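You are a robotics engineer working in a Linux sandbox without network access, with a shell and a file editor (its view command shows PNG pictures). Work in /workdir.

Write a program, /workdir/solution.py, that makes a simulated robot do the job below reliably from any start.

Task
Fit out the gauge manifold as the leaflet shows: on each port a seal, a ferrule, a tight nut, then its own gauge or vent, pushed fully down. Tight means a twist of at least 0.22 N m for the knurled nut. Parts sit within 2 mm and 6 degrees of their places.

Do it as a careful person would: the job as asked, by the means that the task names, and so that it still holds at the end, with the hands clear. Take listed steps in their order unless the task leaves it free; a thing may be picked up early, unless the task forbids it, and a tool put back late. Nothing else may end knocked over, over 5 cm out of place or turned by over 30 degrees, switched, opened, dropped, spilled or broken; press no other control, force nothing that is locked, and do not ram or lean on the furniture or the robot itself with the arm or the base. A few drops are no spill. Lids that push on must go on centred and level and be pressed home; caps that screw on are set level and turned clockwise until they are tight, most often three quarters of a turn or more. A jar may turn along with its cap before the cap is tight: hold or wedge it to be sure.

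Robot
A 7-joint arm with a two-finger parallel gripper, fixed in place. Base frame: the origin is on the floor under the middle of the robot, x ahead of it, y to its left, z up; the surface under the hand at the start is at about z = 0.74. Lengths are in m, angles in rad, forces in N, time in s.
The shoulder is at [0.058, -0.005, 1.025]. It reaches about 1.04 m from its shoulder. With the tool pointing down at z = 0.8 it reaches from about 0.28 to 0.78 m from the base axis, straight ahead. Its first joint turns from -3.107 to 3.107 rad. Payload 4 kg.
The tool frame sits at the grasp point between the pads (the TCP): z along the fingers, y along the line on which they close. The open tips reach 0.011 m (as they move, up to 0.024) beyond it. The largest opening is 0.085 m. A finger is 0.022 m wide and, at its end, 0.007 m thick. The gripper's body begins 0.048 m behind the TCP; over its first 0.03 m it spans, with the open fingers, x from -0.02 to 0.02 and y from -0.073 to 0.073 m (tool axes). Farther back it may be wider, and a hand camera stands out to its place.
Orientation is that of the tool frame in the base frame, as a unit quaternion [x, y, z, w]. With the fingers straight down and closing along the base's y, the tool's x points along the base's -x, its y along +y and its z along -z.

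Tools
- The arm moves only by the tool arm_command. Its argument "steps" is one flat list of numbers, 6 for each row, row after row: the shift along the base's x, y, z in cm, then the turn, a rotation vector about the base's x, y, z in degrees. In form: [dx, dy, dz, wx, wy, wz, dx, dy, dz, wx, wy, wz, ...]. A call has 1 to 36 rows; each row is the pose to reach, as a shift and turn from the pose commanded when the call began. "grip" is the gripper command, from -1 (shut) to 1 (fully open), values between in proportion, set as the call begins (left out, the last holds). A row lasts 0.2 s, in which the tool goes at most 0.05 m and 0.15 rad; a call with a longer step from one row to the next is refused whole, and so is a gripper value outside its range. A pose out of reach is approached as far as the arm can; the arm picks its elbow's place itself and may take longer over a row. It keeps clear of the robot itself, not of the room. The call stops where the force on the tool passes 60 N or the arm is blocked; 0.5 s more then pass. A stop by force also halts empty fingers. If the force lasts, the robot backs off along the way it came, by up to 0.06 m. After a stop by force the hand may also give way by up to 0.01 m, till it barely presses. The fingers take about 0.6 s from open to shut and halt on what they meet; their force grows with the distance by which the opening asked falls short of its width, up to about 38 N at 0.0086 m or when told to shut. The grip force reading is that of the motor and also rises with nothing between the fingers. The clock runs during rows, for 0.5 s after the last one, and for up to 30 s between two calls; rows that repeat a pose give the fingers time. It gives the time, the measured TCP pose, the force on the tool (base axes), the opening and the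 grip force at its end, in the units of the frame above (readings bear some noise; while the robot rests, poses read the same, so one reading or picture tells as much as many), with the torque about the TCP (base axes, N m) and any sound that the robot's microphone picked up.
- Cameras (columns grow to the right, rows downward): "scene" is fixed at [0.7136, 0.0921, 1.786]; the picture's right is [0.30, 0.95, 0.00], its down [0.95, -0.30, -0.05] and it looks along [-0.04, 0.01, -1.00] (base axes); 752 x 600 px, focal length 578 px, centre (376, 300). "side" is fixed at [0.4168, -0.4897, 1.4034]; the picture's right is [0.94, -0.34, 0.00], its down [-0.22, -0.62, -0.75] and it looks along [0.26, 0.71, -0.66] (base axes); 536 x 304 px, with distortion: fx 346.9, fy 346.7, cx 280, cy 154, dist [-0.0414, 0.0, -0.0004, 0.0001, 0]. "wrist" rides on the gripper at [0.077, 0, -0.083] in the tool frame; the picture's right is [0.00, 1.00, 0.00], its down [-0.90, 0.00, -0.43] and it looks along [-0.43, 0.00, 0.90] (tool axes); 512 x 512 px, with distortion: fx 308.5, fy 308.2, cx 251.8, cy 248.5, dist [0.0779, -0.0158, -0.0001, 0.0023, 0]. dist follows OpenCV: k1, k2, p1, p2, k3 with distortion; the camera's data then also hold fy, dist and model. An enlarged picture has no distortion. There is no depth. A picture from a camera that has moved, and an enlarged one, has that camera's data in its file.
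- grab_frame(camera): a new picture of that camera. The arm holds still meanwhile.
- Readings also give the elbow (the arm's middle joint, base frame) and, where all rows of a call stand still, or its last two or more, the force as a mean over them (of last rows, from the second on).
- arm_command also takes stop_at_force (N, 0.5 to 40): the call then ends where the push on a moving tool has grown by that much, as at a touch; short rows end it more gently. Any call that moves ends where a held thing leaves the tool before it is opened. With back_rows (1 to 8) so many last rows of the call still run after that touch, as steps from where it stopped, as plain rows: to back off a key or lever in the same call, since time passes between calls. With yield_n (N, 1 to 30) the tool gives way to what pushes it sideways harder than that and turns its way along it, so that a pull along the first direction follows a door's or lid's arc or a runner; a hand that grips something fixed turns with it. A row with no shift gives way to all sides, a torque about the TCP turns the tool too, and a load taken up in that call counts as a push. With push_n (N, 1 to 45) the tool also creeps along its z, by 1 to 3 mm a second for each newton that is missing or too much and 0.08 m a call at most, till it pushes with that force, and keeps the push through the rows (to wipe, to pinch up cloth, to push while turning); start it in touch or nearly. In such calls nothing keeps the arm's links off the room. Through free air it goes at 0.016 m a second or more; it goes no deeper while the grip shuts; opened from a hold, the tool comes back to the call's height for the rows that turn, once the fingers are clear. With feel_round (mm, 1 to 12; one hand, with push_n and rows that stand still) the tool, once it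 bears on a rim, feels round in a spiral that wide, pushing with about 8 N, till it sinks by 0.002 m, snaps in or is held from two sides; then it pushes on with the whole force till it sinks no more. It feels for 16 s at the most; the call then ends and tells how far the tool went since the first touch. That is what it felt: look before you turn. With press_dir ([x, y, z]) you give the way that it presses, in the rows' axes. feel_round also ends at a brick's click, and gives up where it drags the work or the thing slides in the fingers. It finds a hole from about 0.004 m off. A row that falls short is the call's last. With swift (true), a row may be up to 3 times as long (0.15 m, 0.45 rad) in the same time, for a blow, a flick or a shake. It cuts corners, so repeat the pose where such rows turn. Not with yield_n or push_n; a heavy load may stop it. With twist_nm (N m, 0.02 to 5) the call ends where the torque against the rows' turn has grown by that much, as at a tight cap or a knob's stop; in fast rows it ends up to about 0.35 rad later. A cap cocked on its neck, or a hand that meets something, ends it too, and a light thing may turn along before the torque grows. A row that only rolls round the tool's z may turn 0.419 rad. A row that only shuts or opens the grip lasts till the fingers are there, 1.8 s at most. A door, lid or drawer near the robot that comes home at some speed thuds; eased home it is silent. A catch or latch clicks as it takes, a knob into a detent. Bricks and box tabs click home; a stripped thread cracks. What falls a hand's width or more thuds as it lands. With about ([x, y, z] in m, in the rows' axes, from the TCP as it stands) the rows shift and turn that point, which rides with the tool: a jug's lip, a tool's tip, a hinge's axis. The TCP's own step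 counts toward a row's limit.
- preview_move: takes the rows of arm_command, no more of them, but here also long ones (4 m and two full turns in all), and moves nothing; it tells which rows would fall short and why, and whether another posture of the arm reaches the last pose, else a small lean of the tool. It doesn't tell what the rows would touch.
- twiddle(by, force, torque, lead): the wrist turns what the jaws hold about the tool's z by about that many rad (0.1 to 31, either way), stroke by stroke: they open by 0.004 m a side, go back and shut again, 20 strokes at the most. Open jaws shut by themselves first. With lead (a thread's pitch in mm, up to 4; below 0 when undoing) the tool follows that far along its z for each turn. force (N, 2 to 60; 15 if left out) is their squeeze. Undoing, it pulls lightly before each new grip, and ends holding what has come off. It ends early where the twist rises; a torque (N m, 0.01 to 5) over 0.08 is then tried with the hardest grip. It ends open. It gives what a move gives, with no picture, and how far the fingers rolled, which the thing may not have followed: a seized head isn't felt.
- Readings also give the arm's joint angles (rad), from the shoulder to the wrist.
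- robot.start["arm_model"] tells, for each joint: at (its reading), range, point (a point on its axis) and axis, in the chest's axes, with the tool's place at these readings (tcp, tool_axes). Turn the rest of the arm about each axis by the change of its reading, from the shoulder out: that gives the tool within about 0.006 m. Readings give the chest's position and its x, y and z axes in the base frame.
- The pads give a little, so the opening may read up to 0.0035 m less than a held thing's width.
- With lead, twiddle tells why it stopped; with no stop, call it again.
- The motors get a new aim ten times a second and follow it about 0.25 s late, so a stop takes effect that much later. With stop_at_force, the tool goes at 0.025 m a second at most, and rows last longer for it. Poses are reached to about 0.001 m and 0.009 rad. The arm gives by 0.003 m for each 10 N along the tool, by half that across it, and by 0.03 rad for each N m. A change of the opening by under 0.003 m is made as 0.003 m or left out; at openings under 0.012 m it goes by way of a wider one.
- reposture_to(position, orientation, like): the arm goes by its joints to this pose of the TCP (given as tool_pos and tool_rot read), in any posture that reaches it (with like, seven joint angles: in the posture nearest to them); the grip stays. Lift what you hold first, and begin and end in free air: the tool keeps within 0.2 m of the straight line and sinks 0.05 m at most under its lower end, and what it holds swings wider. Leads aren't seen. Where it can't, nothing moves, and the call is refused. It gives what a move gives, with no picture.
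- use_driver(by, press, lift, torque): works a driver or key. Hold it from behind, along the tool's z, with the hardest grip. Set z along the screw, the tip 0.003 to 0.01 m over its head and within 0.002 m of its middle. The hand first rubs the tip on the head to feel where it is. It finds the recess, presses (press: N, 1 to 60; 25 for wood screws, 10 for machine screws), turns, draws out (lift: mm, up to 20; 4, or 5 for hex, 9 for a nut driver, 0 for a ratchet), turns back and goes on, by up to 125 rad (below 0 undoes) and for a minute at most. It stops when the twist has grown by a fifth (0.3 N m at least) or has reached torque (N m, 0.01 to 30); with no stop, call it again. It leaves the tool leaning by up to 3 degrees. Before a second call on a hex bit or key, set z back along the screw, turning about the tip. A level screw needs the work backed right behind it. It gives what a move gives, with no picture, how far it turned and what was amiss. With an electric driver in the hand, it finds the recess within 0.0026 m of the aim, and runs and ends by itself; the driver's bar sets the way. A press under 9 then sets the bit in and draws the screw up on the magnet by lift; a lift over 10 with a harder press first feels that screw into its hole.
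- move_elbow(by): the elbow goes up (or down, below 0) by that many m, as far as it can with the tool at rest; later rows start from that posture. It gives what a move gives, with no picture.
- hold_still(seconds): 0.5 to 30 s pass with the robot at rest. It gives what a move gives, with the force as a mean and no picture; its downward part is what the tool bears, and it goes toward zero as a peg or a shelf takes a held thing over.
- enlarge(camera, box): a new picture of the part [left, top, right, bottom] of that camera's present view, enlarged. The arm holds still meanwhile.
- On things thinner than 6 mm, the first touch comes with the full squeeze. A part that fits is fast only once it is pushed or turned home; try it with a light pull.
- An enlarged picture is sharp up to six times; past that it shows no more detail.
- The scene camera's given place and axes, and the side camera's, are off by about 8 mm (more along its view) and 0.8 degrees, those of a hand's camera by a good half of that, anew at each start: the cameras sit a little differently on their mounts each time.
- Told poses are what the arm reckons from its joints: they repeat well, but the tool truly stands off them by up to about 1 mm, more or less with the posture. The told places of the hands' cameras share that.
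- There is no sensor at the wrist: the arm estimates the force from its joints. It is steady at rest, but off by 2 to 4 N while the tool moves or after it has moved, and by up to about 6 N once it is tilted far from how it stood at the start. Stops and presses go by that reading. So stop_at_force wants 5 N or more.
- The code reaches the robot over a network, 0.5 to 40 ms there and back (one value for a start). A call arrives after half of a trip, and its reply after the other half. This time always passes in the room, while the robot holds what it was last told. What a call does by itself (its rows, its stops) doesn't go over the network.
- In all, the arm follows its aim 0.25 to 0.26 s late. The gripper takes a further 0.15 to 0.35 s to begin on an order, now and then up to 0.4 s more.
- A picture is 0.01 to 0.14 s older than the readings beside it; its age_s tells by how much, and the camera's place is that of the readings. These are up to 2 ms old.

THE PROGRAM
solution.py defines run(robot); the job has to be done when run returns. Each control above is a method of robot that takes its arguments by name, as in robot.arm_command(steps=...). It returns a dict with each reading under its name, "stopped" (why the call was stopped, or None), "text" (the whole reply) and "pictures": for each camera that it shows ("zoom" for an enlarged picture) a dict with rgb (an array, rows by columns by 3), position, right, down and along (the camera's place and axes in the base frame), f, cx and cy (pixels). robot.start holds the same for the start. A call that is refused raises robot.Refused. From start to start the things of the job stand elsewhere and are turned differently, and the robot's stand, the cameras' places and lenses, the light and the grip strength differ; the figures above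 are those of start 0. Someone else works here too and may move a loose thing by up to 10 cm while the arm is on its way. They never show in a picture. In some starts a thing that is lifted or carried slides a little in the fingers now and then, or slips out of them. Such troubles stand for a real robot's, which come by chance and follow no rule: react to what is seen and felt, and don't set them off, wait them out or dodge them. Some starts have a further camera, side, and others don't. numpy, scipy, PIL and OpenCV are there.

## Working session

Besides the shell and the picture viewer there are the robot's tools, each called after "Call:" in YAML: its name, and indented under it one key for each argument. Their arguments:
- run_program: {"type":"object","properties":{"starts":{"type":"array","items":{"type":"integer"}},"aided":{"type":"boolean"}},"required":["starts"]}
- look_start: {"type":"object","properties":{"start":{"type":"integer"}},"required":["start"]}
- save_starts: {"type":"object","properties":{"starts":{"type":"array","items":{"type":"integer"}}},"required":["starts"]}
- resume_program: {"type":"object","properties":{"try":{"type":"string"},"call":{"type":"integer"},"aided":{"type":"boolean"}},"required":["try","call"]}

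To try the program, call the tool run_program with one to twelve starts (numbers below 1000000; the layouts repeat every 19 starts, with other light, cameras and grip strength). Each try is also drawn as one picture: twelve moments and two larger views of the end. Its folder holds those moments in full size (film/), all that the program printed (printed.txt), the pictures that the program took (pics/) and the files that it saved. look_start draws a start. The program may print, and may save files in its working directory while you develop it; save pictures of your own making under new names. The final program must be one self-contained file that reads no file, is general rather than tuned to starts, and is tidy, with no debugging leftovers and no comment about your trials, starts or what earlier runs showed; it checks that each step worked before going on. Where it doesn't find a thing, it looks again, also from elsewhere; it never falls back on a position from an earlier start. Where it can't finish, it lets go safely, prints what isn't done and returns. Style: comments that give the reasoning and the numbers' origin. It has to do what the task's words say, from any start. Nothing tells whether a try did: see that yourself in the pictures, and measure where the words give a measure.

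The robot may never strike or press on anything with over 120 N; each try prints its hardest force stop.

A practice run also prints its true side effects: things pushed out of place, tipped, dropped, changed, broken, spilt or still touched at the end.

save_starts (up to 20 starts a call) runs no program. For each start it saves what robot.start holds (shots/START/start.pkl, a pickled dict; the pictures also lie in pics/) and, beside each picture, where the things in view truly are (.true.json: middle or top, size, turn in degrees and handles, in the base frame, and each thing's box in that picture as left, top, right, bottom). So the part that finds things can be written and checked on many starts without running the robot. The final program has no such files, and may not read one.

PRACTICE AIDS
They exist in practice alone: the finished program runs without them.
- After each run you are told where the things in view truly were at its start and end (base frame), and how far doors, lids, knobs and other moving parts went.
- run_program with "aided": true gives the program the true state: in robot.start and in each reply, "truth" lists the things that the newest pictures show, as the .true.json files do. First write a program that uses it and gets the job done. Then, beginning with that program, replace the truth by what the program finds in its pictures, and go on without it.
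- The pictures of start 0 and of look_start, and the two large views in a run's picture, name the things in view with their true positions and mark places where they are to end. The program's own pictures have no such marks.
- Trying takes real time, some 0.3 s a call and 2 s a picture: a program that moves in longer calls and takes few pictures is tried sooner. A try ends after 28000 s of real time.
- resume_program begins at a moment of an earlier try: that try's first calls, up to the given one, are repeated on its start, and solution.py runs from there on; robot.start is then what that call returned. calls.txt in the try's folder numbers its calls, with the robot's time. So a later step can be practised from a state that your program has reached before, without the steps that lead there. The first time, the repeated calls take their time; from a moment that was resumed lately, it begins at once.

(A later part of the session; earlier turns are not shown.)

```bash
cd /workdir; cat dev/src/a_head.py
```

```text
"""Fits out the gauge manifold: a seal, a ferrule, a tight nut and a gauge on each of four ports.

The steps follow the leaflet: all seals, all ferrules, all nuts, then the gauges. The hand camera
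is first calibrated on the ports, which are bolted down. From then on each wide picture updates a
list of the loose things, and each grasp is chosen against that list for reach and clearance. A
part is measured on the table, again in the fingers, and last in its place.

Lengths are in m and angles in rad; the tables of shapes are in mm.
"""
import itertools
from contextlib import suppress
from copy import copy
from dataclasses import dataclass, replace
from functools import cached_property

import cv2
import numpy as np
from scipy.optimize import least_squares
from scipy.spatial.transform import Rotation

MM = 0.001
DEG = np.pi / 180
EAST, NORTH, UP = np.eye(3)


class Trouble(Exception):
    """A step did not work; the caller looks again and tries anew."""


class NoRoom(Trouble):
    """No grasp fits; something has to be set aside first."""


class Lost(Trouble):
    """A part is nowhere to be seen."""


# ---------------------------------------------------------------------------------- geometry

def unit(v):
    return v / np.linalg.norm(v, axis=-1, keepdims=True)


def wrap(angle):
    return (angle + np.pi) % (2 * np.pi) - np.pi


def heading(v):
    return np.arctan2(v[..., 1], v[..., 0])


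def gap(a, b):
    """Distance as seen from above."""
    return np.linalg.norm((a - b)[..., :2], axis=-1)


def turn(rotvec):
    return Rotation.from_rotvec(rotvec).as_matrix()


def lattice(*axes):
    """All combinations of the given values, one to a row."""
    return np.stack(np.meshgrid(*axes, indexing="ij"), -1).reshape(-1, len(axes)).astype(float)


def circle(radius, z=0.0, n=48):
    a = np.arange(n) * 2 * np.pi / n
    return np.stack([radius * np.cos(a), radius * np.sin(a), np.full(n, z)], 1)


@dataclass(eq=False)
class Pose:
    """A frame: its origin, and its axes as the columns of R."""
    p: np.ndarray
    R: np.ndarray

    @staticmethod
    def level(p, yaw=0.0):
        return Pose(np.array(p, float), turn(UP * yaw))

    @property
    def axis(self):
        return self.R[:, 2]

    @property
    def yaw(self):
        return heading(self.R[:, 0])

    def __call__(self, local):
        return np.asarray(local) @ self.R.T + self.p

    def __mul__(self, inner):
        return Pose(self(inner.p), self.R @ inner.R)

    def local(self, points):
        return (np.asarray(points) - self.p) @ self.R

    def inverse(self):
        return Pose(self.local(np.zeros(3)), self.R.T)

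    def shifted(self, by):
        return Pose(self.p + by, self.R)

    def turned(self, rotvec, pivot):
        R = turn(rotvec)
        return Pose(R @ (self.p - pivot) + pivot, R @ self.R)


# ------------------------------------------------------------------------------------ shapes
# All sizes were measured in enlarged pictures of the calibrated hand camera.

MAT, WHITE, DARK, YELLOW, RED, BLUE, GREEN, OTHER, STEEL, BRASS = range(10)
SHINE = {STEEL: WHITE, BRASS: YELLOW}   # bare metal has a colour only where it mirrors the ceiling


class Shape:
    """A turned part. Its outline runs up the outside and, for a ring, down the inside, as
    (radius, height over the foot) and, for a gauge, the finish of the stretch that follows."""

    def __init__(self, name, outline, creases, grip_at=0.0):
        self.name = name
        self.outline = np.array([row[:2] for row in outline]) * MM
        self.finishes = [row[-1] for row in outline]
        self.creases = np.array(creases) * MM   # the circles that show as edges
        self.radius, self.height = self.outline.max(0)
        self.grip_at = grip_at * MM             # the height at which the pads bear
        # The section on a 0.25 mm raster, shrunk so that no surface hides itself.
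        section = np.zeros((480, 128), np.uint8)
        cv2.fillPoly(section, [np.round(self.outline / (0.25 * MM) + [0, 8]).astype(np.int32)], 1)
        self.section = cv2.erode(section, np.ones((3, 3), np.uint8))

    def hides(self, points, eye):
        """Which points, given in the part's frame, it hides from an eye in that frame."""
        walk = points[:, None] + unit(eye - points)[:, None] * np.geomspace(MM, 0.11, 40)[:, None]
        r = np.clip(np.hypot(walk[..., 0], walk[..., 1]) / (0.25 * MM) + 0.5, 0, 127).astype(int)
        z = np.clip(walk[..., 2] / (0.25 * MM) + 8.5, 0, 479).astype(int)
        return self.section[z, r].any(1)

    def stretches(self):
        return zip(self.outline, self.outline[1:], self.finishes)

    def edges(self, eye):
        """Points on the visible creases and long flanks, and the way the edge runs at each."""
        points = [circle(r, z, 72) for r, z in self.creases]
        ways = [np.cross(UP, ring) for ring in points]
        for (r0, z0), (r1, z1), _ in self.stretches():
            if r0 == r1 and z1 - z0 > 10 * MM and np.hypot(*eye[:2]) > 1.3 * r0:
                spread = np.arccos(r0 / np.hypot(*eye[:2]))
                for a in heading(eye) + np.array([-spread, spread]):
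                    points.append(lattice([r0 * np.cos(a)], [r0 * np.sin(a)], np.arange(z0, z1, MM)))
                    ways.append(np.tile(UP, (len(points[-1]), 1)))
        points, ways = np.vstack(points), unit(np.vstack(ways))
        seen = ~self.hides(points, eye)
        return points[seen], ways[seen]


class Torus(Shape):
    """A ring of round cord: its edges are its outline, which depends on the eye."""

    def edges(self, eye):
        cord = self.height / 2
        core = circle(self.radius - cord, cord, 72)
        ways = unit(np.cross(UP, core))
        out = cord * unit(np.cross(ways, eye - core))
        return np.vstack([core + out, core - out]), np.vstack([ways, ways])


SEAL = Torus("seal", [(10, 2), (10.6, 0), (13.4, 0), (14, 2), (13.4, 4), (10.6, 4)], creases=[], grip_at=2)
FERRULE = Shape("ferrule", [(14, 0), (14, 9), (13, 10), (10.7, 10), (9.8, 9), (9.8, 0)],
                creases=[(14, 9), (13, 10), (10.7, 10), (9.8, 9)], grip_at=7)
NUT = Shape("nut", [(20.5, 0), (20.5, 17), (19.7, 18), (11.3, 18), (10, 17), (10, 14), (17, 14), (17, 0)],
            creases=[(20.5, 17), (19.7, 18), (11.3, 18), (10, 17)], grip_at=9)
UPENDED_NUT = Shape("upended nut", [(20.5, 0), (20.5, 17), (19.7, 18), (18, 18), (17, 17), (17, 4), (10, 4), (10, 0)],
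                    creases=[(20.5, 17), (19.7, 18), (18, 18), (17, 17), (10, 4)])
PORT = Shape("port", [(15, 0), (15, 9), (16.8, 11), (16.8, 19.3), (16.2, 20), (15, 20), (14.2, 19.3),
                      (14.2, 12.8), (10.6, 12.8), (9.9, 12), (9.9, 0)],
             creases=[(16.8, 19.3), (16.2, 20), (15, 20), (14.2, 19.3), (10.6, 12.8)])

STEM = [(0, 0, OTHER), (9.5, 0, STEEL), (9.5, 42, OTHER)]
VENT = Shape("vent fitting",
             STEM + [(13, 42, BRASS), (13, 70, BRASS), (4.5, 70, OTHER), (4.5, 76, YELLOW),
                     (17.2, 76, YELLOW), (17.2, 90, YELLOW), (15, 92, YELLOW), (0, 92, YELLOW)],
             creases=[(9.5, 0), (13, 42), (13, 70), (17.2, 76), (17, 90), (15, 92)], grip_at=83)
COLD_CATHODE = Shape("cold cathode gauge",
                     STEM + [(17, 42, STEEL), (17, 50, BLUE), (25, 50, BLUE), (25, 94, BLUE),
                             (23, 96, BLUE), (7, 96, STEEL), (7, 110, STEEL), (0, 110, STEEL)],
                     creases=[(9.5, 0), (25, 50), (25, 94), (23, 96), (7, 110)], grip_at=78)
THERMOCOUPLE = Shape("thermocouple gauge",
                     STEM + [(15.8, 42, GREEN), (15.8, 84, GREEN), (14.8, 84, DARK), (14.8, 93, DARK),
                             (14, 94, DARK), (3.8, 94, DARK), (3.8, 105, DARK), (0, 105, DARK)],
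                     creases=[(9.5, 0), (15.8, 42), (15.8, 84), (14.8, 93), (14, 94), (3.8, 105)], grip_at=70)
THERMAL = Shape("thermal gauge",
                STEM + [(13, 42, STEEL), (13, 50, RED), (20, 50, RED), (20, 97, RED), (17, 100, RED),
                        (6, 100, DARK), (6, 108, DARK), (0, 108, DARK)],
                creases=[(9.5, 0), (20, 50), (20, 97), (17, 100), (6, 108)], grip_at=80)

RINGS = (SEAL, FERRULE, NUT)
# In the leaflet's order from the yellow end cap: VENT, HIGH VAC, FORELINE, ROUGH.
GAUGES = (VENT, COLD_CATHODE, THERMOCOUPLE, THERMAL)
PAINT = {VENT: YELLOW, COLD_CATHODE: BLUE, THERMOCOUPLE: GREEN, THERMAL: RED}

# The manifold's frame lies on the table under the middle of its bar, x away from the end cap.
PORT_FEET = np.array([[x, 0, 56] for x in (-120, -40, 40, 120)]) * MM
END_CAP = np.array([-176, 0, 50]) * MM
RIDGE_Y, RIDGE_TOP = 30 * MM, 15 * MM   # the seals lie on two ridges that run along their board's x
LEAFLET_SLOPE = np.array([0, np.sin(30 * DEG), np.cos(30 * DEG)])   # from its lower edge, x, up


@dataclass(eq=False)
class Thing:
    """A loose part; the origin of its pose is the middle of its foot."""
    shape: Shape
    pose: Pose
    score: float = 0.0    # how well it matched when it was last seen
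    askew: bool = False   # a ring that may not lie flat, or the right way up, as its pose says
    steep: bool = False   # such a ring on its side; then its faces look along the y of its pose

    @property
    def middle(self):
        return self.pose(UP * self.shape.height / 2)

    @property
    def upright(self):
        return self.pose.axis[2] > 0.7
```

```bash
cd /workdir; cat dev/src/b_vision.py
```

```text
# ------------------------------------------------------------------------------------ vision

MAT_RGB = np.array([68, 130, 142])   # the teal mat in plain light; it serves as the grey card
CLEAR = 1.0                          # edge scores: 1.3 to 6 on a part, up to 0.6 beside it


class View:
    """A picture and its camera. `mount` corrects the camera's told place: a shift and a turn in
    its own axes. `gain` carries a colour balance over to a picture that shows little mat."""

    def __init__(self, picture, mount=np.zeros(6), gain=None):
        self.f = picture["f"]
        self.enlarged = gain is not None
        self.centre = np.array([picture["cx"], picture["cy"]]) - 0.5
        self.rgb = np.ascontiguousarray(picture["rgb"])
        u, _, vt = np.linalg.svd(np.array([picture["right"], picture["down"], picture["along"]]).T)
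        self.told = Pose(np.array(picture["position"]), u @ vt)
        self.camera = self.told * Pose(mount[:3], turn(mount[3:]))
        self.unseen = np.zeros(self.rgb.shape[:2], np.uint8)
        self.gain = self.balance() if gain is None else gain
        self.shares = {}

    def pixels(self, points):
        q = self.camera.local(points)
        return self.centre + self.f * q[..., :2] / np.maximum(q[..., 2:], MM)

    def on_plane(self, pixel, z):
        ray = self.camera.R @ np.append((np.asarray(pixel) - self.centre) / self.f, 1)
        return self.camera.p + ray * (z - self.camera.p[2]) / min(ray[2], -1e-6)

    def sample(self, image, points, beyond=0):
        at = self.pixels(points).astype(np.float32)
        rows = at.reshape(-1, at.shape[-2], 2)
        values = cv2.remap(image, rows, None, cv2.INTER_LINEAR, borderValue=beyond)
        return values.reshape(at.shape[:-1] + image.shape[2:])

    def cover(self, corners):
        """Marks what lies behind the convex body with these corners as unseen."""
        at = np.clip(self.pixels(corners), -2e4, 2e4).astype(np.int32)
        cv2.fillConvexPoly(self.unseen, cv2.convexHull(at), 1)
        self.shares.clear()

    def sees(self, points):
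        return self.sample(self.unseen, np.atleast_2d(points), beyond=1) == 0

    def balance(self):
        h, s, v = cv2.split(cv2.cvtColor(self.rgb.astype(np.float32), cv2.COLOR_RGB2HSV))
        mat = (h > 165) & (h < 205) & (s > 0.3) & (v > 60)
        return MAT_RGB / np.median(self.rgb[mat], 0) if mat.mean() > 0.02 else np.ones(3)

    @cached_property
    def even(self):
        return cv2.GaussianBlur((self.rgb * self.gain).astype(np.float32), (0, 0), 0.6)

    @cached_property
    def colours(self):
        """The colour class of each pixel, by hue (degrees), saturation and brightness."""
        h, s, v = cv2.split(cv2.cvtColor(self.even, cv2.COLOR_RGB2HSV))
        tinted = (s > 0.3) & (s * v > 20)
        return np.select([tinted & ((h < 14) | (h > 340)), tinted & (h > 22) & (h < 68),
                          tinted & (h > 95) & (h < 168), tinted & (h >= 168) & (h < 207),
                          tinted & (h >= 207) & (h < 245), tinted, v > 118],
                         [RED, YELLOW, GREEN, MAT, BLUE, OTHER, WHITE], DARK).astype(np.uint8)

    def share(self, colour, points):
        """How far the picture has this colour at each point, from 0 to 1."""
        if colour not in self.shares:
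            mask = (self.colours == colour) & (self.unseen == 0)
            self.shares[colour] = cv2.GaussianBlur(mask.astype(np.float32), (0, 0), 1.0)
        return self.sample(self.shares[colour], points)

    def blobs(self, colour, z, least):
        """Middles, on the plane at z, of patches of this colour of at least that area (m^2)."""
        mask = ((self.colours == colour) & (self.unseen == 0)).astype(np.uint8)
        _, _, stats, middles = cv2.connectedComponentsWithStats(mask)
        found = []
        for area, middle in zip(stats[1:, cv2.CC_STAT_AREA], middles[1:]):
            at = self.on_plane(middle, z)
            if area > 8 and least < area * (self.camera.local(at)[2] / self.f) ** 2 < 0.005:
                found.append(at)
        return found

    @cached_property
    def slopes(self):
        """Squared slopes (xx, xy, yy) summed over the colours, so that any contrast is an edge."""
        smooth = cv2.GaussianBlur(self.rgb.astype(np.float32), (0, 0), 1.2)
        gy, gx = np.gradient(smooth, axis=(0, 1))
        return np.stack([(gx * gx).sum(2), (gx * gy).sum(2), (gy * gy).sum(2)], 2)


def best_fit(score, points, pose, pivot, ways, finest=1 / 8):
    """Moves `points` of a body at `pose` to where `score` is highest; gives that pose and score.

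    `ways` lists (shift, turn about pivot, count): a step and how many of them are tried either
    way. The best of that grid is then polished with ever smaller steps."""
    steps = np.array([np.append(shift, rotvec) for shift, rotvec, _ in ways])
    arms = (pose(points) - pivot).astype(np.float32)

    def best_of(trials):
        scores = []
        for chunk in np.array_split(trials @ steps, 1 + len(trials) * len(points) // 300000):
            turned = arms @ turn(chunk[:, 3:]).transpose(0, 2, 1)
            scores.append(score(turned + pivot + chunk[:, None, :3]))
        scores = np.concatenate(scores)
        return trials[scores.argmax()], scores.max()

    x, value = best_of(lattice(*[range(-count, count + 1) for _, _, count in ways]))
    around, size = lattice(*[(0, -1, 1)] * len(ways)), 0.5
    for _ in range(40):
        better, value = best_of(x + size * around)
        size /= 2 if np.array_equal(better, x) else 1
        x = better
        if size < finest:
            break
    return pose.turned((x @ steps)[3:], pivot).shifted((x @ steps)[:3]), value


def slide(direction, step, count):
    return direction * step, np.zeros(3), count


def swing(axis, step, count):
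    return np.zeros(3), axis * step, count


def fit_colours(views, pattern, pose, pivot, ways):
    """Fits a pattern, a list of (points, colour, weight); the score is a mean over the views."""
    ends = np.cumsum([len(points) for points, _, _ in pattern])

    def score(trials):
        groups = np.split(trials, ends[:-1], axis=1)
        return sum(weight * view.share(colour, group).mean(1) for view in views
                   for group, (_, colour, weight) in zip(groups, pattern)) / len(views)

    return best_fit(score, np.vstack([points for points, _, _ in pattern]), pose, pivot, ways)


def fit_edges(view, edges, pose, pivot, ways):
    """Fits edges, given as points and directions. An edge scores by the root of the slope across
    it less that along it: strong contrasts don't dominate, and texture counts for nothing."""
    points, directions = edges
    seen = view.sees(pose(points))
    if seen.sum() < 30:
        return pose, 0.0
    points, directions = points[seen], directions[seen]
    tx, ty = unit(view.pixels(pose(points + directions * MM)) - view.pixels(pose(points))).T
    across = np.stack([ty * ty, -2 * tx * ty, tx * tx], 1).astype(np.float32)
    along = np.stack([tx * tx, 2 * tx * ty, ty * ty], 1).astype(np.float32)

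    def score(trials):
        slopes = view.sample(view.slopes, trials)
        root = [np.sqrt(np.sqrt(np.abs(np.einsum("knc,nc->kn", slopes, w)))) for w in (across, along)]
        return (root[0] - root[1]).mean(1)

    return best_fit(score, points, pose, pivot, ways, finest=1 / 32)


def fit_shape(view, shape, pose, ways, stretch=1.0):
    """Fits a part's edges; which of them show is settled anew once it is nearly found."""
    for these in (ways, [(shift, rotvec, 1) for shift, rotvec, _ in ways]):
        points, directions = shape.edges(pose.local(view.camera.p) / stretch)
        pose, score = fit_edges(view, (points * stretch, directions * stretch), pose, pose(points.mean(0)), these)
    return pose, score


def sight_lines(view, point):
    """Two directions across the line of sight to a point, and the one along it."""
    ray = unit(point - view.camera.p)
    up = unit(np.cross(view.camera.R[:, 0], ray))
    return np.cross(ray, up), up, ray


def sideways(step, count):
    return [slide(EAST, step, count), slide(NORTH, step, count)]


def frame_points(half_x, half_y, z, step=8):
    """Points round a rectangle; the arguments are in mm."""
    xs, ys = (np.linspace(-h, h, 2 + int(2 * h / step)) for h in (half_x, half_y))
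    return np.vstack([lattice(xs, [-half_y, half_y], [z]), lattice([-half_x, half_x], ys, [z])]) * MM


def on_leaflet(points):
    return points[:, :1] * EAST + points[:, 1:2] * LEAFLET_SLOPE + 0.15 * LEAFLET_SLOPE


# Each pattern has its colour just inside the body's rim, and lacks it just outside.
MANIFOLD_LOOK = [(frame_points(151, 19, 56), WHITE, 1), (frame_points(159, 27, 56), WHITE, -1),
                 (lattice([-179, -173], [-10, 0, 10], [52]) * MM, YELLOW, 0.3),
                 (lattice([-110, -88, 88, 110], [-58, -45, 45, 58], [6]) * MM, DARK, 0.3)]
RACK_LOOK = [(frame_points(61, 61, 30, 12), DARK, 0.5), (frame_points(25, 25, 30, 12), DARK, 0.5),
             (frame_points(69, 69, 30, 12), DARK, -0.6), (frame_points(85, 85, 0, 16), MAT, 0.3)]
BOARD_LOOK = [(frame_points(51, 51, 3, 12), WHITE, 0.6), (frame_points(10, 10, 3), WHITE, 0.4),
              (frame_points(59, 59, 3, 12), WHITE, -0.6), (frame_points(66, 66, 0, 16), MAT, 0.3)]
LEAFLET_LOOK = [(on_leaflet(frame_points(208, 146, 0, 16)), WHITE, 0.5),
                (on_leaflet(frame_points(218, 156, 0, 16)), WHITE, -0.3),
                (on_leaflet(lattice([-260, -240, -225, -216, 216, 225, 240, 260],
                                    [-140, -110, -80, -50], [0]) * MM), WHITE, -0.3),
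                (on_leaflet(lattice(np.linspace(-200, 200, 21), [-144, -130], [0]) * MM), WHITE, 0.5),
                (lattice(np.linspace(-200, 200, 21), [-5, -15], [0]) * MM, MAT, 0.4)]


def on_table(step, count, turn_step, turn_count):
    return sideways(step, count) + [swing(UP, turn_step, turn_count)]


def find_manifold(view, table):
    """Tries the bar at every heading from each yellow patch that could be its end cap."""
    fits = [fit_colours([view], MANIFOLD_LOOK, Pose.level(cap - END_CAP), cap,
                        on_table(5 * MM, 1, 3 * DEG, 60))
            for cap in view.blobs(YELLOW, table + END_CAP[2], 100e-6) if 0.25 < gap(cap, 0) < 1.1]
    pose, score = max(fits, key=lambda fit: fit[1], default=(None, 0))
    return pose if score > 0.85 else None


def find_square(views, look, near):
    """The rack or the seals' board, within 0.2 m of `near`."""
    pose, score = fit_colours(views, look, near, near.p, on_table(12 * MM, 17, 15 * DEG, 3))
    return fit_colours(views, look, pose, pose.p, on_table(3 * MM, 2, 3 * DEG, 3))


def fit_ridges(view, board):
    """The board is square; only the edges of its ridges tell which way round it lies."""
    points = lattice(np.linspace(-44, 44, 45), [-35.5, -24.5, 24.5, 35.5], [RIDGE_TOP / MM]) * MM
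    fits = [fit_edges(view, (points, np.tile(EAST, (len(points), 1))), board.turned(UP * quarter, board.p),
                      board.p, on_table(MM, 4, 1.5 * DEG, 3)) for quarter in (0, np.pi / 2)]
    log('ridges', [(round(p.yaw / DEG), round(float(s), 2)) for p, s in fits]) #DEV
    return max(fits, key=lambda fit: fit[1])[0]


def follow_square(view, look, pose):
    """Where the rack or the board is now. It is sought anew only if its old place is in view and bare."""
    if view.share(MAT, pose(frame_points(45, 45, 0))).mean() < 0.1:
        nearby, score = fit_colours([view], look, pose, pose.p, on_table(3 * MM, 2, 3 * DEG, 1))
        return nearby if score > 1 and gap(nearby.p, pose.p) > 3 * MM else pose
    moved, score = find_square([view], look, pose)
    return moved if score > 0.8 else pose


def find_leaflet(views, near):
    return fit_colours(views, LEAFLET_LOOK, near, near.p, on_table(14 * MM, 12, 4 * DEG, 9))


def ring_contrast(view, shape):
    """An image in which this kind of ring is brighter than its hole and than its surroundings,
    and the difference that counts as full."""
    r, g, b = cv2.split(view.even)
    if shape is FERRULE:
        return np.maximum((r + g) / 2 - b, -10), 40   # else black on teal would pass for brass
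    if shape is NUT:
        return np.minimum(r, b), 45
    return -(g + b) / 2, 35


def find_rings(view, shape, foot_z, around, reach, least):
    """Level rings within `reach` of `around`, as (score, foot), the best first. The score is the
    share of 16 spokes along which the ring stands out, so a partly hidden one still counts."""
    step = 1.25 * MM
    count = int(reach / step) + 24
    ticks = np.arange(-count, count + 1) * step
    plane = lattice(around[0] + ticks, around[1] + ticks, [foot_z + shape.height])
    plane = plane.reshape(len(ticks), len(ticks), 3)
    image, full = ring_contrast(view, shape)
    flat = view.sample(np.where(view.unseen > 0, np.float32("nan"), image), plane, beyond=np.nan)
    inner, outer = shape.outline[:, 0].min(), shape.radius

    def at(offset):
        i, j = 24 + np.round(offset[:2] / step).astype(int)
        return flat[i:i + len(ticks) - 48, j:j + len(ticks) - 48]

    score = 0
    for spoke in circle(1, n=16):
        beside = np.maximum(at(spoke * (inner - 3.5 * MM)), at(spoke * (outer + 3.5 * MM)))
        score = score + np.nan_to_num(np.clip((at(spoke * (inner + outer) / 2) - beside) / full, -0.5, 1.5))
    score = cv2.GaussianBlur(score / 16, (0, 0), 0.7)
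    found = []
    while score.max() > least and len(found) < 8:
        i, j = np.unravel_index(score.argmax(), score.shape)
        found.append((score[i, j], plane[i + 24, j + 24] - UP * shape.height))
        cv2.circle(score, (int(j), int(i)), int(1.6 * outer / step), 0, -1)
    return found


def gauge_look(shape, pose, camera):
    """The colour pattern of a gauge: its faces, and a rim round them that lacks its colours. Small
    faces weigh by the root of their size, as it is they that tell standing from lying."""
    eye, up = pose.local(camera), pose.R[2]
    faces, rim = {}, []
    for (r0, z0), (r1, z1), finish in shape.stretches():
        length = np.hypot(r1 - r0, z1 - z0)
        count = max(1, round(length / (4 * MM)))
        for share in (np.arange(count) + 0.5) / count if finish != OTHER else ():
            r = r0 + share * (r1 - r0)
            ring = circle(r, z0 + share * (z1 - z0), max(5, int(1.5 * r / MM)))
            normal = (unit(ring * [1, 1, 0]) * (z1 - z0) - UP * (r1 - r0)) / length
            sight = unit(eye - ring)
            facing = np.sum(normal * sight, 1)
            shows = (facing > 0.35) & ~shape.hides(ring, eye)
            if finish in SHINE:
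                shows &= (2 * facing[:, None] * normal - sight) @ up > 0.4
            else:
                rim += [ring + 3.5 * MM * normal, ring + 7 * MM * normal]
            faces.setdefault(SHINE.get(finish, finish), []).extend(ring[shows])
    faces = {colour: np.array(points) for colour, points in faces.items() if len(points) > 2}
    rim = np.vstack(rim)
    rim = rim[~shape.hides(rim, eye) & ~shape.hides(rim, 2 * rim - eye)]
    rim = rim[::1 + len(rim) // 120]
    total = sum(np.sqrt(len(points)) for points in faces.values())
    return ([(points[::1 + len(points) // 90], colour, np.sqrt(len(points)) / total) for colour, points in faces.items()]
            + [(rim, colour, -1.0) for colour in {PAINT[shape], max(faces, key=lambda c: len(faces[c]))}])


def resting(shape, middle, table, lying_towards=None):
    """The pose of a gauge whose head is over `middle`: on its stem, or with its head that way."""
    if lying_towards is None:
        return Pose.level([middle[0], middle[1], table])
    # The vent's knob is too short to lie on, so it rests on knob and stem, head 6 degrees up.
    pitch = 84 * DEG if shape is VENT else 90 * DEG
    R = turn(UP * lying_towards) @ turn(NORTH * pitch)
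    return Pose(np.append(middle[:2], table + shape.radius) - R[:, 2] * shape.grip_at, R)


def fit_gauge(view, shape, pose, step, count):
    ways = sideways(step, count) if pose.axis[2] > 0.7 else on_table(step, count, 8 * DEG, 1)
    return fit_colours([view], gauge_look(shape, pose, view.camera.p), pose, pose(UP * shape.grip_at), ways)


def find_gauge(view, shape, table, allowed):
    """Tries the gauge standing and lying at each patch of its colour; gives (pose, score). Of a
    gauge that is partly hidden or seen at a flat angle, one can't tell whether it stands or lies."""
    def heads(colour, height, least):
        return [head for head in view.blobs(colour, table + height, least) if allowed(head)
                and unit(view.camera.p - head)[2] > 0.55 and view.sees(head + circle(shape.radius + 8 * MM)).all()]

    fits = [fit_gauge(view, shape, resting(shape, head, table), 4 * MM, 5)
            for colour in [PAINT[shape], DARK][:1 + (shape is THERMOCOUPLE)] for head in heads(colour, shape.grip_at, 150e-6)]
    fits += [fit_gauge(view, shape, resting(shape, head, table, towards), 5 * MM, 3)
             for head in heads(PAINT[shape], shape.radius, 300e-6) for towards in np.arange(12) * 30 * DEG]
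    pose, score = max(fits, key=lambda fit: fit[1], default=(None, 0))
    if score < 0.3 or view.sees(part_corners(shape, pose)).mean() < 0.85:
        return None, 0
    return fit_gauge(view, shape, pose, 2 * MM, 1)


def upended(view, pose):
    """Whether a nut there shows its open side."""
    up, down = (fit_shape(view, shape, pose, sideways(0.6 * MM, 10))[1] for shape in (NUT, UPENDED_NUT))
    log('polarity', up, down) #DEV
    return down > max(up, CLEAR)


def ring_patches(view, shape):
    """The rectangle round each patch of such a ring's colour: its middle, and half of each side."""
    red, green, blue = cv2.split(view.even)
    if shape is FERRULE:
        mask = view.colours == YELLOW
    elif shape is NUT:   # darker grey is shadow
        mask = np.isin(view.colours, (WHITE, DARK)) & (green > 60)
    elif view.enlarged:   # the seal's brown, about (60, 41, 34), shows only then
        mask = (red > 1.15 * green) & (red < 2.4 * green) & (blue > 0.6 * green) & (green < 90)
        mask = cv2.medianBlur(mask.astype(np.uint8), 5) > 0
    else:
        mask = (view.colours != MAT) & (green < 0.55 * cv2.GaussianBlur(green, (0, 0), 0.03 * view.f))
    mask &= cv2.dilate(view.unseen, np.ones((5, 5), np.uint8)) == 0
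    contours, _ = cv2.findContours(mask.astype(np.uint8), cv2.RETR_LIST, cv2.CHAIN_APPROX_SIMPLE)
    boxes = [cv2.boxPoints(cv2.minAreaRect(contour)) for contour in contours if cv2.contourArea(contour, True) < -25]
    return [(box.mean(0), (box[1] - box[0]) / 2, (box[2] - box[1]) / 2) for box in boxes]


def find_on_port(view, shape, home):
    """The pose of such a part on the port, at or near `home`, or None. The rims of a port pass for
    a part's edges, so its colour has to show first; a nut is known by hiding the brass."""
    if shape in GAUGES:   # one that has caught on the seal stands 14 mm high
        pose, score = fit_gauge(view, shape, home.shifted(UP * 7 * MM), 2 * MM, 3)
        log('colour', score) #DEV
        return fit_shape(view, shape, pose, sideways(0.8 * MM, 4) + [slide(UP, 2 * MM, 4)])[0] if score > 0.5 else None
    if shape is NUT:
        pose, score = fit_shape(view, shape, home, sideways(0.6 * MM, 14))
        brass = view.share(YELLOW, pose(circle(12.5 * MM, NUT.height))).mean()
        return pose if score > CLEAR and brass < 0.2 else None
    if shape is SEAL:   # black against the steel rim: all round the ledge and not in the bore, if it lies flat
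        green, middle = view.even[..., 1], home(UP * SEAL.grip_at)
        rim = np.median(view.sample(green, middle + circle(15.6 * MM, 5 * MM)))
        ledge, bore = (view.sample(green, middle + circle(r * MM)) < 0.45 * rim for r in (12, 7.5))
        log('seal', ledge.mean(), bore.mean()) #DEV
        if ledge.mean() > 0.95 and bore.mean() < 0.05:
            return home
        return home.shifted(UP * 6 * MM) if ledge.mean() + bore.mean() > 0.1 else None
    rings = find_rings(view, shape, home.p[2], home.p, 0.016, 0.6)
    return fit_shape(view, shape, Pose.level(rings[0][1]), sideways(0.4 * MM, 4))[0] if rings else None
```

```bash
cd /workdir; cat dev/src/c_world.py dev/src/d_arm.py
```

```text
# ------------------------------------------------------------------------------------- bench

def block(pose, centre, half, top, rounding=0.0, owner=None):
    """An obstacle as seen from above: a rectangle with rounded corners, solid from `top` down.
    `centre` and `half` (mm) are in the frame `pose`; `top` (mm) is over its origin."""
    x, y, _ = pose(np.append(centre, 0) * MM)
    return (x, y, pose.yaw, half[0] * MM, half[1] * MM, rounding * MM, pose.p[2] + top * MM), owner


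def box_corners(pose, low, high):
    return pose(lattice(*zip(low, high)) * MM)


def part_corners(shape, pose):
    return pose(np.vstack([circle(r + MM, z, 12) for r, z in shape.outline]))


class Bench:
    """What is known of the table: the furniture, the loose parts and what each port holds."""

    def __init__(self, manifold):
        self.manifold = manifold
        self.ports = list(manifold(PORT_FEET))
        self.rack = self.board = self.leaflet = None
        self.spots = np.empty((0, 3))   # places on the mat, in easy reach, where a part could be set aside
        self.things = []
        self.fitted = [[] for _ in PORT_FEET]

    @property
    def table(self):
        return self.manifold.p[2]

    def loose(self, shape):
        return [thing for thing in self.things if thing.shape is shape]

    def wanted(self, shape):
        """How many parts of this kind are not yet on the manifold."""
        return (len(self.ports) if shape in RINGS else 1) - sum(shape in f for f in self.fitted)

    def missing(self):
        """The kind of each part that is neither on the manifold nor known to lie somewhere."""
        return [shape for shape in GAUGES + RINGS for _ in range(self.wanted(shape) - len(self.loose(shape)))]

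    def part_blocks(self, thing):
        """Gauges stand on thin stems and fall at a touch, so they get 3 mm more room."""
        shape, pose = thing.shape, thing.pose
        size, tall = shape.radius / MM, shape.height / MM
        if shape in RINGS:
            return [block(pose, (0, 0), (0, 0), 2 * size if thing.askew else tall, size, thing)]
        if thing.upright:
            shoulder = max(z for r, z in shape.outline if r > 0.012) / MM
            return [block(pose, (0, 0), (0, 0), shoulder + 3, size + 3, thing),
                    block(pose, (0, 0), (0, 0), tall + 3, 10, thing)]
        along = Pose.level([*pose.p[:2], self.table], heading(pose.axis))
        return [block(along, (21, 0), (21, 10), size + 11, 1, thing),
                block(along, ((tall + 42) / 2, 0), ((tall - 42) / 2, size), 2 * size, 1, thing)]

    def blocks(self):
        """All obstacles, each with the loose thing or the port that it belongs to, if any."""
        m = self.manifold
        found = [block(m, (0, 0), (155, 22.5), 56), block(m, (-169, 0), (14, 22.5), 56)]
        for x in (-99, 99):   # the brackets, and their bolt heads
            found += [block(m, (x, 0), (16, 64), 6), block(m, (x, 0), (0, 53), 12, 6)]
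        for i, (foot, fitted) in enumerate(zip(self.ports, self.fitted)):
            at, top = Pose.level(foot), (35, 20.5) if NUT in fitted else (27 if FERRULE in fitted else 20, 17)
            found.append(block(at, (0, 0), (0, 0), *top, owner=i))
            found += [b for shape in fitted if shape in GAUGES
                      for b in ((row, i) for row, _ in self.part_blocks(Thing(shape, at)))]
        if self.rack:
            found.append(block(self.rack, (0, 0), (65, 65), 32, 2))
        if self.board:
            found.append(block(self.board, (0, 0), (55, 55), 6, 1))
            found += [block(self.board, (0, y), (46, 6), 15, owner=self.board) for y in (-30, 30)]
        if self.leaflet:   # its slope as a flight of steps, with 12 mm to spare: it stands loose
            for y, z in np.linspace(0, 300, 16)[1:, None] * LEAFLET_SLOPE[1:]:
                found.append(block(self.leaflet, (0, y + 15), (215, 22), z + 5, 12))
        return found + [b for thing in self.things for b in self.part_blocks(thing)]

    def clearance(self, points, radii=0.0, ignore=()):
        """The least distance of spheres (..., n, 3) from the obstacles; below 0 they overlap."""
        rows = np.array([row for row, owner in self.blocks() if owner is None or owner not in ignore], np.float32)
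        points = points.astype(np.float32)
        least = np.full(points.shape[:-2], np.inf)
        low, high = (f(points.reshape(-1, 3), 0) for f in (np.min, np.max))
        for x, y, yaw, half_x, half_y, rounding, top in rows:
            size = np.hypot(half_x, half_y) + rounding + np.max(radii) + 0.03
            if top < low[2] - np.max(radii) - 0.03 or np.any(np.maximum(low[:2] - (x, y), (x, y) - high[:2]) > size):
                continue
            dx, dy = points[..., 0] - x, points[..., 1] - y
            u = np.abs(dx * np.cos(yaw) + dy * np.sin(yaw)) - half_x
            v = np.abs(dy * np.cos(yaw) - dx * np.sin(yaw)) - half_y
            side = np.hypot(np.maximum(u, 0), np.maximum(v, 0)) + np.minimum(np.maximum(u, v), 0) - rounding
            over = points[..., 2] - top
            distance = np.hypot(np.maximum(side, 0), np.maximum(over, 0)) + np.minimum(np.maximum(side, over), 0)
            least = np.minimum(least, (distance - radii).min(-1))
        return least

    def in_sight(self, thing, eye):
        """Whether most of the part's top shows from there."""
        rim = thing.pose(circle(thing.shape.radius, thing.shape.height, 12))
        lines = rim[:, None] + (eye - rim)[:, None] * np.linspace(0.03, 1, 40)[:, None]
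        return np.mean(self.clearance(lines, ignore=[thing]) > 0) > 0.8

    def may_hold_part(self, point, on_bar=False):
        """Within the arm's reach, off the manifold and this side of the leaflet."""
        x, y, _ = self.manifold.local(point)
        if not 0.25 < gap(point, 0) < 1.15 or (-0.19 < x < 0.16 and abs(y) < 0.028 and not on_bar):
            return False
        if self.leaflet is None:
            return True
        x, y, _ = self.leaflet.local(point)
        return y < 0 or (abs(x) > 0.22 and y < 0.12)

    def free_seats(self, shape, lying=False):
        """The roomiest places for setting a part aside; lying, for each of four ways that it may point."""
        chosen, level = [], self.table + MM * (shape is SEAL)   # the tips stand out under a seal
        for way in np.array([180, 90, -90, 0]) * DEG if lying else [None]:
            seats = [resting(shape, spot, level, bearing(spot) + way if lying else None) for spot in self.spots]
            rooms = self.clearance(np.array([part_corners(shape, seat) for seat in seats])) if seats else []
            apart = []
            for i in np.argsort(rooms)[::-1]:
                if rooms[i] > 15 * MM and all(gap(seats[i].p, other.p) > 0.07 for other in apart):
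                    apart.append(seats[i])
            chosen += enumerate(apart[:4])
        return [seat for _, seat in sorted(chosen, key=lambda ranked: ranked[0])]

    def cover_furniture(self, view, like=None):
        """Covers all of it, or only what could pass for that kind of ring."""
        steel = like in (None, NUT)
        dark = steel or (like is SEAL and not view.enlarged)
        view.cover(box_corners(self.manifold, (-184, -21, 14), (-166, 21, 56)))
        if steel:
            view.cover(box_corners(self.manifold, (-184, -23, 0), (156, 23, 57)))
        for foot, fitted in zip(self.ports, self.fitted):
            if steel or like in fitted:
                view.cover(foot + np.vstack([circle(21 * MM if steel else 16 * MM, z * MM, 12) for z in (10, 31 if steel else 27)]))
            for shape in set(fitted) & set(GAUGES):
                view.cover(part_corners(shape, Pose.level(foot)))
        for x, y in lattice([-99, 99], [-1, 1]) if dark and like else ():
            view.cover(box_corners(self.manifold, (x - 17, y * 24, 0), (x + 17, y * 65, 8)))
        if self.board and like is NUT:
            view.cover(box_corners(self.board, (-57, -57, 0), (57, 57, 7)))
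        if self.rack and dark:
            view.cover(box_corners(self.rack, (-67, -67, 0), (67, 67, 31)))
        if self.leaflet:
            face = self.leaflet(on_leaflet(frame_points(215, 152, 0, 10)))
            face = face[view.camera.local(face)[:, 2] > 0.02]
            if len(face):
                view.cover(face)

    def on_board(self, point):
        return self.board is not None and np.abs(self.board.local(point)[:2]).max() < 0.05

    def spot(self, view):
        """The loose parts in a picture."""
        found = []
        view.cover(box_corners(self.manifold, (-184, -21, 14), (-168, 21, 55)))   # the cap is as yellow as the vent
        for shape in GAUGES:
            if self.wanted(shape):
                pose, score = find_gauge(view, shape, self.table, self.may_hold_part)
                # A gauge scores 0.63 to 0.9, and a ferrule up to 0.6 as the vent's knob.
                if score > (0.68 if shape is VENT else 0.55) and view.share(MAT, pose.p + circle(0.05)).mean() > 0.1:
                    found.append(Thing(shape, pose, score))
        self.cover_furniture(view)
        for thing in found:
            view.cover(part_corners(thing.shape, thing.pose))
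        centre = view.on_plane(np.array(view.rgb.shape[1::-1]) / 2, self.table)
        reach = min(0.55, np.linalg.norm(centre - view.camera.p) * max(view.rgb.shape) / 2 / view.f * 1.2)
        # Nuts stand out best, and a ferrule's shadow can pass for a seal: hence order and limits.
        for shape, least in ((NUT, 0.8), (FERRULE, 0.55), (SEAL, 0.8)):
            if not self.wanted(shape):
                continue
            rings = [ring for ring in find_rings(view, shape, self.table, centre, reach, least)
                     if not self.on_board(ring[1])]
            if shape is SEAL:   # dark rings abound in a room, so only those on the mat count
                rings = [ring for ring in rings if view.share(MAT, ring[1] + circle(0.02)).mean() > 0.4]
                if self.board:
                    rings += [ring for ring in find_rings(view, shape, self.table + RIDGE_TOP, self.board.p, 0.06, 0.6)
                              if self.on_board(ring[1])]
            found += [Thing(shape, Pose.level(foot), score) for score, foot in rings if self.may_hold_part(foot)
                      and all(gap(foot, other.middle) > 0.02 for other in found if other.shape in RINGS)]
        for thing in found:   # a seal beside the ridges is not as high as it was taken to be
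            if thing.shape is SEAL and self.on_board(thing.middle):
                thing.askew = abs(abs(self.board.local(thing.middle)[1]) - RIDGE_Y) > 8 * MM
        return found

    def strays(self, view, shape):
        """Patches of a ring's colour and size that nothing known accounts for, as rings that are askew."""
        self.cover_furniture(view, like=shape)
        for thing in self.things:
            if thing.shape is shape or not (shape is SEAL and view.enlarged):
                view.cover(part_corners(thing.shape, thing.pose))
        found, leeway = [], 0.24 if view.enlarged else 0.42
        for pixel, *sides in ring_patches(view, shape):
            # It rests on the first thing that the line of sight meets.
            line = np.linspace(view.camera.p, view.on_plane(pixel, self.table), 300)
            z = line[np.append(self.clearance(line[:-1, None], ignore=self.things) < 0, True).argmax(), 2]
            middle = view.on_plane(pixel, z + shape.radius / 2)
            short, long = sorted((view.on_plane(pixel + side, middle[2]) - middle for side in sides), key=np.linalg.norm)
            narrow, wide = np.linalg.norm([short, long], axis=1)
            if (abs(wide / shape.radius - 1) < leeway and narrow > 0.3 * shape.height and self.may_hold_part(middle, on_bar=True)
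                    and (shape is not NUT or view.share(MAT, middle + circle(0.03)).mean() > 0.3)):   # much else is grey
                found.append(Thing(shape, Pose.level([*middle[:2], z], heading(long)), askew=True, steep=narrow < 0.8 * wide))
        log('strays', shape.name, [(t.pose.p, round(t.pose.yaw / DEG), t.steep) for t in found]) #DEV
        return found

    def update(self, view):
        """Takes in a picture. A part is struck off only where bare mat or board shows in its place."""
        self.rack = self.rack and follow_square(view, RACK_LOOK, self.rack)
        self.board = self.board and follow_square(view, BOARD_LOOK, self.board)
        found = self.spot(view)
        gone = [old for old in self.things if view.share(WHITE if self.on_board(old.middle) else MAT, old.pose(
            circle(0.85 * old.shape.radius, old.shape.grip_at, 16))).mean() > 0.85]
        doubted = [old for old in self.things if old.askew]
        self.things = [thing for thing in self.things if thing not in gone]
        for new in found:
            new.askew |= any(old.shape is new.shape and gap(new.middle, old.middle) < 0.02 for old in doubted)
            twins = [old for old in self.loose(new.shape) if new.shape in GAUGES or gap(new.middle, old.middle) < 0.02]
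            if all(gap(new.middle, old.middle) < 0.02 or new.score > 0.9 * old.score for old in twins):
                self.things = [thing for thing in self.things if thing not in twins] + [new]
        for old in gone:   # a ring that has not turned up elsewhere may be standing there on its side
            if old.shape in RINGS and old.shape in self.missing():
                self.things.append(replace(old, askew=True))
        log('things', ' '.join('%s%s(%.3f %.3f %.2f)' % (t.shape.name[:7], '_ASKEW' if t.askew else '' if t.upright else '_LYING', *t.middle[:2], t.score) for t in self.things)) #DEV

# --------------------------------------------------------------------------------------- arm

# From the arm's model: the shoulder on the first joint's axis, the two links, and the hand.
SHOULDER = np.array([0.06, 0.0, 1.025])
UPPER_ARM, FOREARM, HAND = 0.421, 0.314, 0.31
STRETCH = 0.722                # shoulder to wrist; 0.735 would be a straight elbow
FULL_OPENING = 0.085
CAMERA = np.array([0.077, 0.0, -0.083])
CAMERA_AXIS = np.array([-0.43, 0.0, 0.903])
FINGERS_DOWN = np.diag([1.0, -1.0, -1.0])


def attitude(yaw, tilt=0.0):
    """Tool axes. `yaw` is the heading of the camera's side, and `tilt` swings the fingers from
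    straight down towards that side."""
    return Rotation.from_euler("ZY", [yaw, -tilt]).as_matrix() @ FINGERS_DOWN


def bearing(point):
    return heading(point - SHOULDER)


def wrist_of(pose):
    """The middle of the wrist, from the shoulder."""
    return pose.p - HAND * pose.axis - SHOULDER


def posture(pose):
    """Joint angles with the elbow straight over the line from shoulder to wrist. Rows never flip
    the wrist, so it is always taken as bent the same way."""
    wrist = wrist_of(pose)
    length = np.clip(np.linalg.norm(wrist), 0.2, STRETCH)
    lift = np.arctan2(gap(wrist, 0), wrist[2]) - np.arccos((UPPER_ARM**2 + length**2 - FOREARM**2) / (2 * UPPER_ARM * length))
    bend = np.arccos((length**2 - UPPER_ARM**2 - FOREARM**2) / (2 * UPPER_ARM * FOREARM))
    M = Rotation.from_euler("ZY", [heading(wrist), lift + bend]).as_matrix().T @ pose.R
    return np.array([heading(wrist), lift, 0, bend, -heading(M[:, 2]), np.arccos(np.clip(M[2, 2], -1, 1)), heading(M[2])])


def strain(pose):
    """A cost for a pose's posture; infinite out of reach, near a joint's stop (3.05 for those that
    roll, 2.04 for the wrist's bend) or near a straight wrist, where the elbow swings about."""
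    wrist = wrist_of(pose)
    if not 0.29 < np.linalg.norm(wrist) <= STRETCH or gap(wrist, 0) < 0.2:
        return np.inf
    roll, bend, spin = np.abs(posture(pose)[4:])
    if roll > 2.3 or spin > 2.6 or not 0.3 < bend < 1.9:
        return np.inf
    return 0.04 * roll**2 + 0.07 * spin**2 + 3 * max(0, 0.6 - bend)


def tip_length(width):
    """How far the tips stand beyond the TCP. The fingers swing on 57.5 mm links, and a touch on
    the table at a known opening gave the offset."""
    return np.sqrt(0.0575**2 - (width / 2 - 0.0055) ** 2) - 0.0337


def finger_points(width, side):
    """A finger's pad and its joints in the tool's frame, as two convex bodies."""
    y, tip = width / 2 / MM, tip_length(width) / MM
    across = np.linspace(-11, 11, 5)
    pad = np.vstack([lattice(across, [y, y + 7], [tip]), lattice(across, [y + 13], tip - np.arange(6, 37, 6)),
                     lattice([-11, 11], [y], tip - np.arange(6, 37, 6))])
    joints = np.vstack([lattice([-14, 0, 14], [y + out], [tip - back])
                        for out, back in ((2, 38), (12, 37), (22, 38), (32, 47), (32, 58), (2, 58))])
    return pad * [1, side, 1] * MM, joints * [1, side, 1] * MM


def link_points(side):
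    """The links that carry a finger."""
    return np.vstack([lattice([-20, 20], [side * y], [-z]) for y, z in
                      ((7, 48), (21, 48), (35, 44), (50, 48), (62, 54), (72, 62))]) * MM


def hand_bodies(width):
    """What the hand camera sees of the hand, as convex bodies in the tool's frame."""
    bodies = [lattice([-24, 24], [-50, 50], [-58, -70]) * MM]
    for side in (-1, 1):
        pad, joints = finger_points(width, side)
        bodies += [pad, np.vstack([joints, link_points(side)[4:]])]
    return bodies


def hand_spheres(width):
    """The whole hand as spheres in the tool's frame, measured in pictures of it."""
    points = np.vstack([*finger_points(width, 1), *finger_points(width, -1), link_points(1), link_points(-1)])
    bulk = np.array([(0, 0, -z, 39) for z in range(112, 290, 25)]          # body and wrist
                    + [(0, 0, -310, 56), (0, -52, -82, 22), (0, 52, -82, 22)]
                    + [(80, 0, -100, 25), (50, 0, -115, 17), (52, -24, -152, 31), (52, 24, -152, 31)]) * MM  # cameras
    return np.vstack([points, bulk[:, :3]]), np.append(np.zeros(len(points)), bulk[:, 3])


def between(a, b, share):
    """A pose on the way from a to b. The wrist swings round the shoulder, which keeps it within
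    reach, and its joints turn evenly, which keeps them off their stops."""
    ends = [np.array([gap(wrist_of(pose), 0), pose.p[2], *posture(pose)]) for pose in (a, b)]
    out, z, swing_angle, lift, _, bend, roll, pitch, spin = (1 - share) * ends[0] + share * ends[1]
    R = (Rotation.from_euler("ZY", [swing_angle, lift + bend])
         * Rotation.from_euler("ZYZ", [-roll, pitch, np.pi - spin])).as_matrix()
    p = SHOULDER + out * np.array([np.cos(swing_angle), np.sin(swing_angle), 0]) + HAND * R[:, 2]
    return Pose(np.array([p[0], p[1], z]), R)


def straight(a, b, share):
    rotvec = Rotation.from_matrix(b.R @ a.R.T).as_rotvec()
    return Pose(a.p + share * (b.p - a.p), turn(share * rotvec) @ a.R)


def rows_between(a, b, way, step=0.04):
    """Poses from a to b, at most `step` and 0.125 rad apart, with a gentle start and end."""
    shares = np.linspace(0, 1, 25)
    poses = [way(a, b, share) for share in shares]
    rows = np.cumsum([0] + [max(np.linalg.norm(q.p - p.p) / step, 1e-6,
                                Rotation.from_matrix(q.R @ p.R.T).magnitude() / 0.125)
                            for p, q in zip(poses, poses[1:])])
    count = int(np.ceil(rows[-1]))
    paces = np.ones(count) if count < 2 else np.array([0.4, *np.ones(count - 1), 0.6 if count > 2 else 0.7])
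    return [way(a, b, share) for share in np.interp(np.cumsum(paces) / paces.sum() * rows[-1], rows, shares)]


class Arm:
    """The robot's calls in terms of poses; keeps the latest readings and the camera's correction."""

    def __init__(self, robot):
        self.robot = robot
        self.mount = np.zeros(6)
        self.gain = None
        self.note(robot.start)

    def note(self, reply, aim=None, pressing=False):
        """Rows count from the commanded pose. The measured one trails it by up to 1.5 mm for a while,
        and by more in a push; so the aim is kept, and only eased towards the reading, lest an offset persist."""
        self.reply = reply
        self.pose = Pose(np.array(reply["tool_pos"]), Rotation.from_quat(reply["tool_rot"]).as_matrix())
        self.width = reply["width"]
        self.joints = np.array(reply["joint angles"])
        kept = aim and not reply["stopped"] and np.linalg.norm(aim.p - self.pose.p) < (10 if pressing else 2.5) * MM
        self.aim = straight(aim, self.pose, 0.2) if kept else self.pose
        return reply["stopped"]

    def steps(self, poses):
        return [float(x) for pose in poses for x in
                (*(pose.p - self.aim.p) * 100,
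                 *Rotation.from_matrix(pose.R @ self.aim.R.T).as_rotvec(degrees=True))]

    def follow(self, poses, **options):
        """Runs through the poses and rests at the last; gives the reason if it was stopped."""
        poses = poses + poses[-1:]
        for first in range(0, len(poses), 36):
            rows = poses[first:first + 36]
            stopped = self.note(self.robot.arm_command(steps=self.steps(rows), **options), rows[-1], "stop_at_force" in options)
            log('off', (self.pose.p - rows[-1].p) * 1000) if 2.5 * MM < np.linalg.norm(rows[-1].p - self.pose.p) and 'stop_at_force' not in options else 0 #DEV
            if stopped or np.linalg.norm(rows[-1].p - self.pose.p) > 15 * MM:
                log('STOP', (self.pose.p - rows[-1].p) * 1000, len(rows), self.joints.round(2), posture(self.pose).round(2), self.reply['ft_force'], (stopped or self.reply['text'])[:70]) if 'stop_at_force' not in options else 0 #DEV
                return stopped or "the arm fell short"

    def feel_round(self, reach, force):
        """Feels in a spiral for the hole under the held part, and pushes it in."""
        return self.note(self.robot.arm_command(steps=[0] * 12, feel_round=reach / MM, push_n=force, press_dir=[0, 0, -1]))

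    def move(self, goal, step=0.04, **options):
        return self.follow(rows_between(self.pose, goal, straight, step), **options)

    @staticmethod
    def grip_value(width):
        return float(np.clip(2 * width / FULL_OPENING - 1, -1, 1))

    def grip(self, width):
        """Drives the fingers to this opening; gives the opening that they reach."""
        self.note(self.robot.arm_command(steps=[0] * 6, grip=self.grip_value(width)), self.aim, pressing=True)
        return self.width

    def reposture(self, pose):
        self.note(self.robot.reposture_to(position=pose.p.tolist(), like=posture(pose).tolist(),
                                          orientation=Rotation.from_matrix(pose.R).as_quat().tolist()))

    def look(self, at=None, half=None):
        """The hand camera's whole view, or the square of that half-width about a point."""
        u, v, size = 256, 256, 256
        if at is not None:
            seen = self.pose.local(at) - CAMERA
            depth = max(seen @ CAMERA_AXIS, 0.03)
            size = np.clip(308.5 * half / depth, 43, 256)   # sharp up to six times
            u = np.clip(252 + 308.5 * seen[1] / depth, size, 512 - size)
            v = np.clip(248 + 308.5 * (seen @ np.cross(CAMERA_AXIS, NORTH)) / depth, size, 512 - size)
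        left, top = int(u - size), int(v - size)
        reply = self.robot.enlarge(camera="wrist", box=[left, top, left + int(2 * size), top + int(2 * size)])
        view = View(reply["pictures"]["zoom"], self.mount, None if at is None else self.gain)
        self.gain = view.gain
        for body in hand_bodies(self.width + 2 * MM):
            view.cover(self.pose(body))
        return view


def camera_pose(target, distance, yaw, tilt):
    """The tool's pose that has `target` in the middle of the hand camera's picture."""
    R = attitude(yaw, tilt)
    return Pose(target - R @ (CAMERA + distance * CAMERA_AXIS), R)
```

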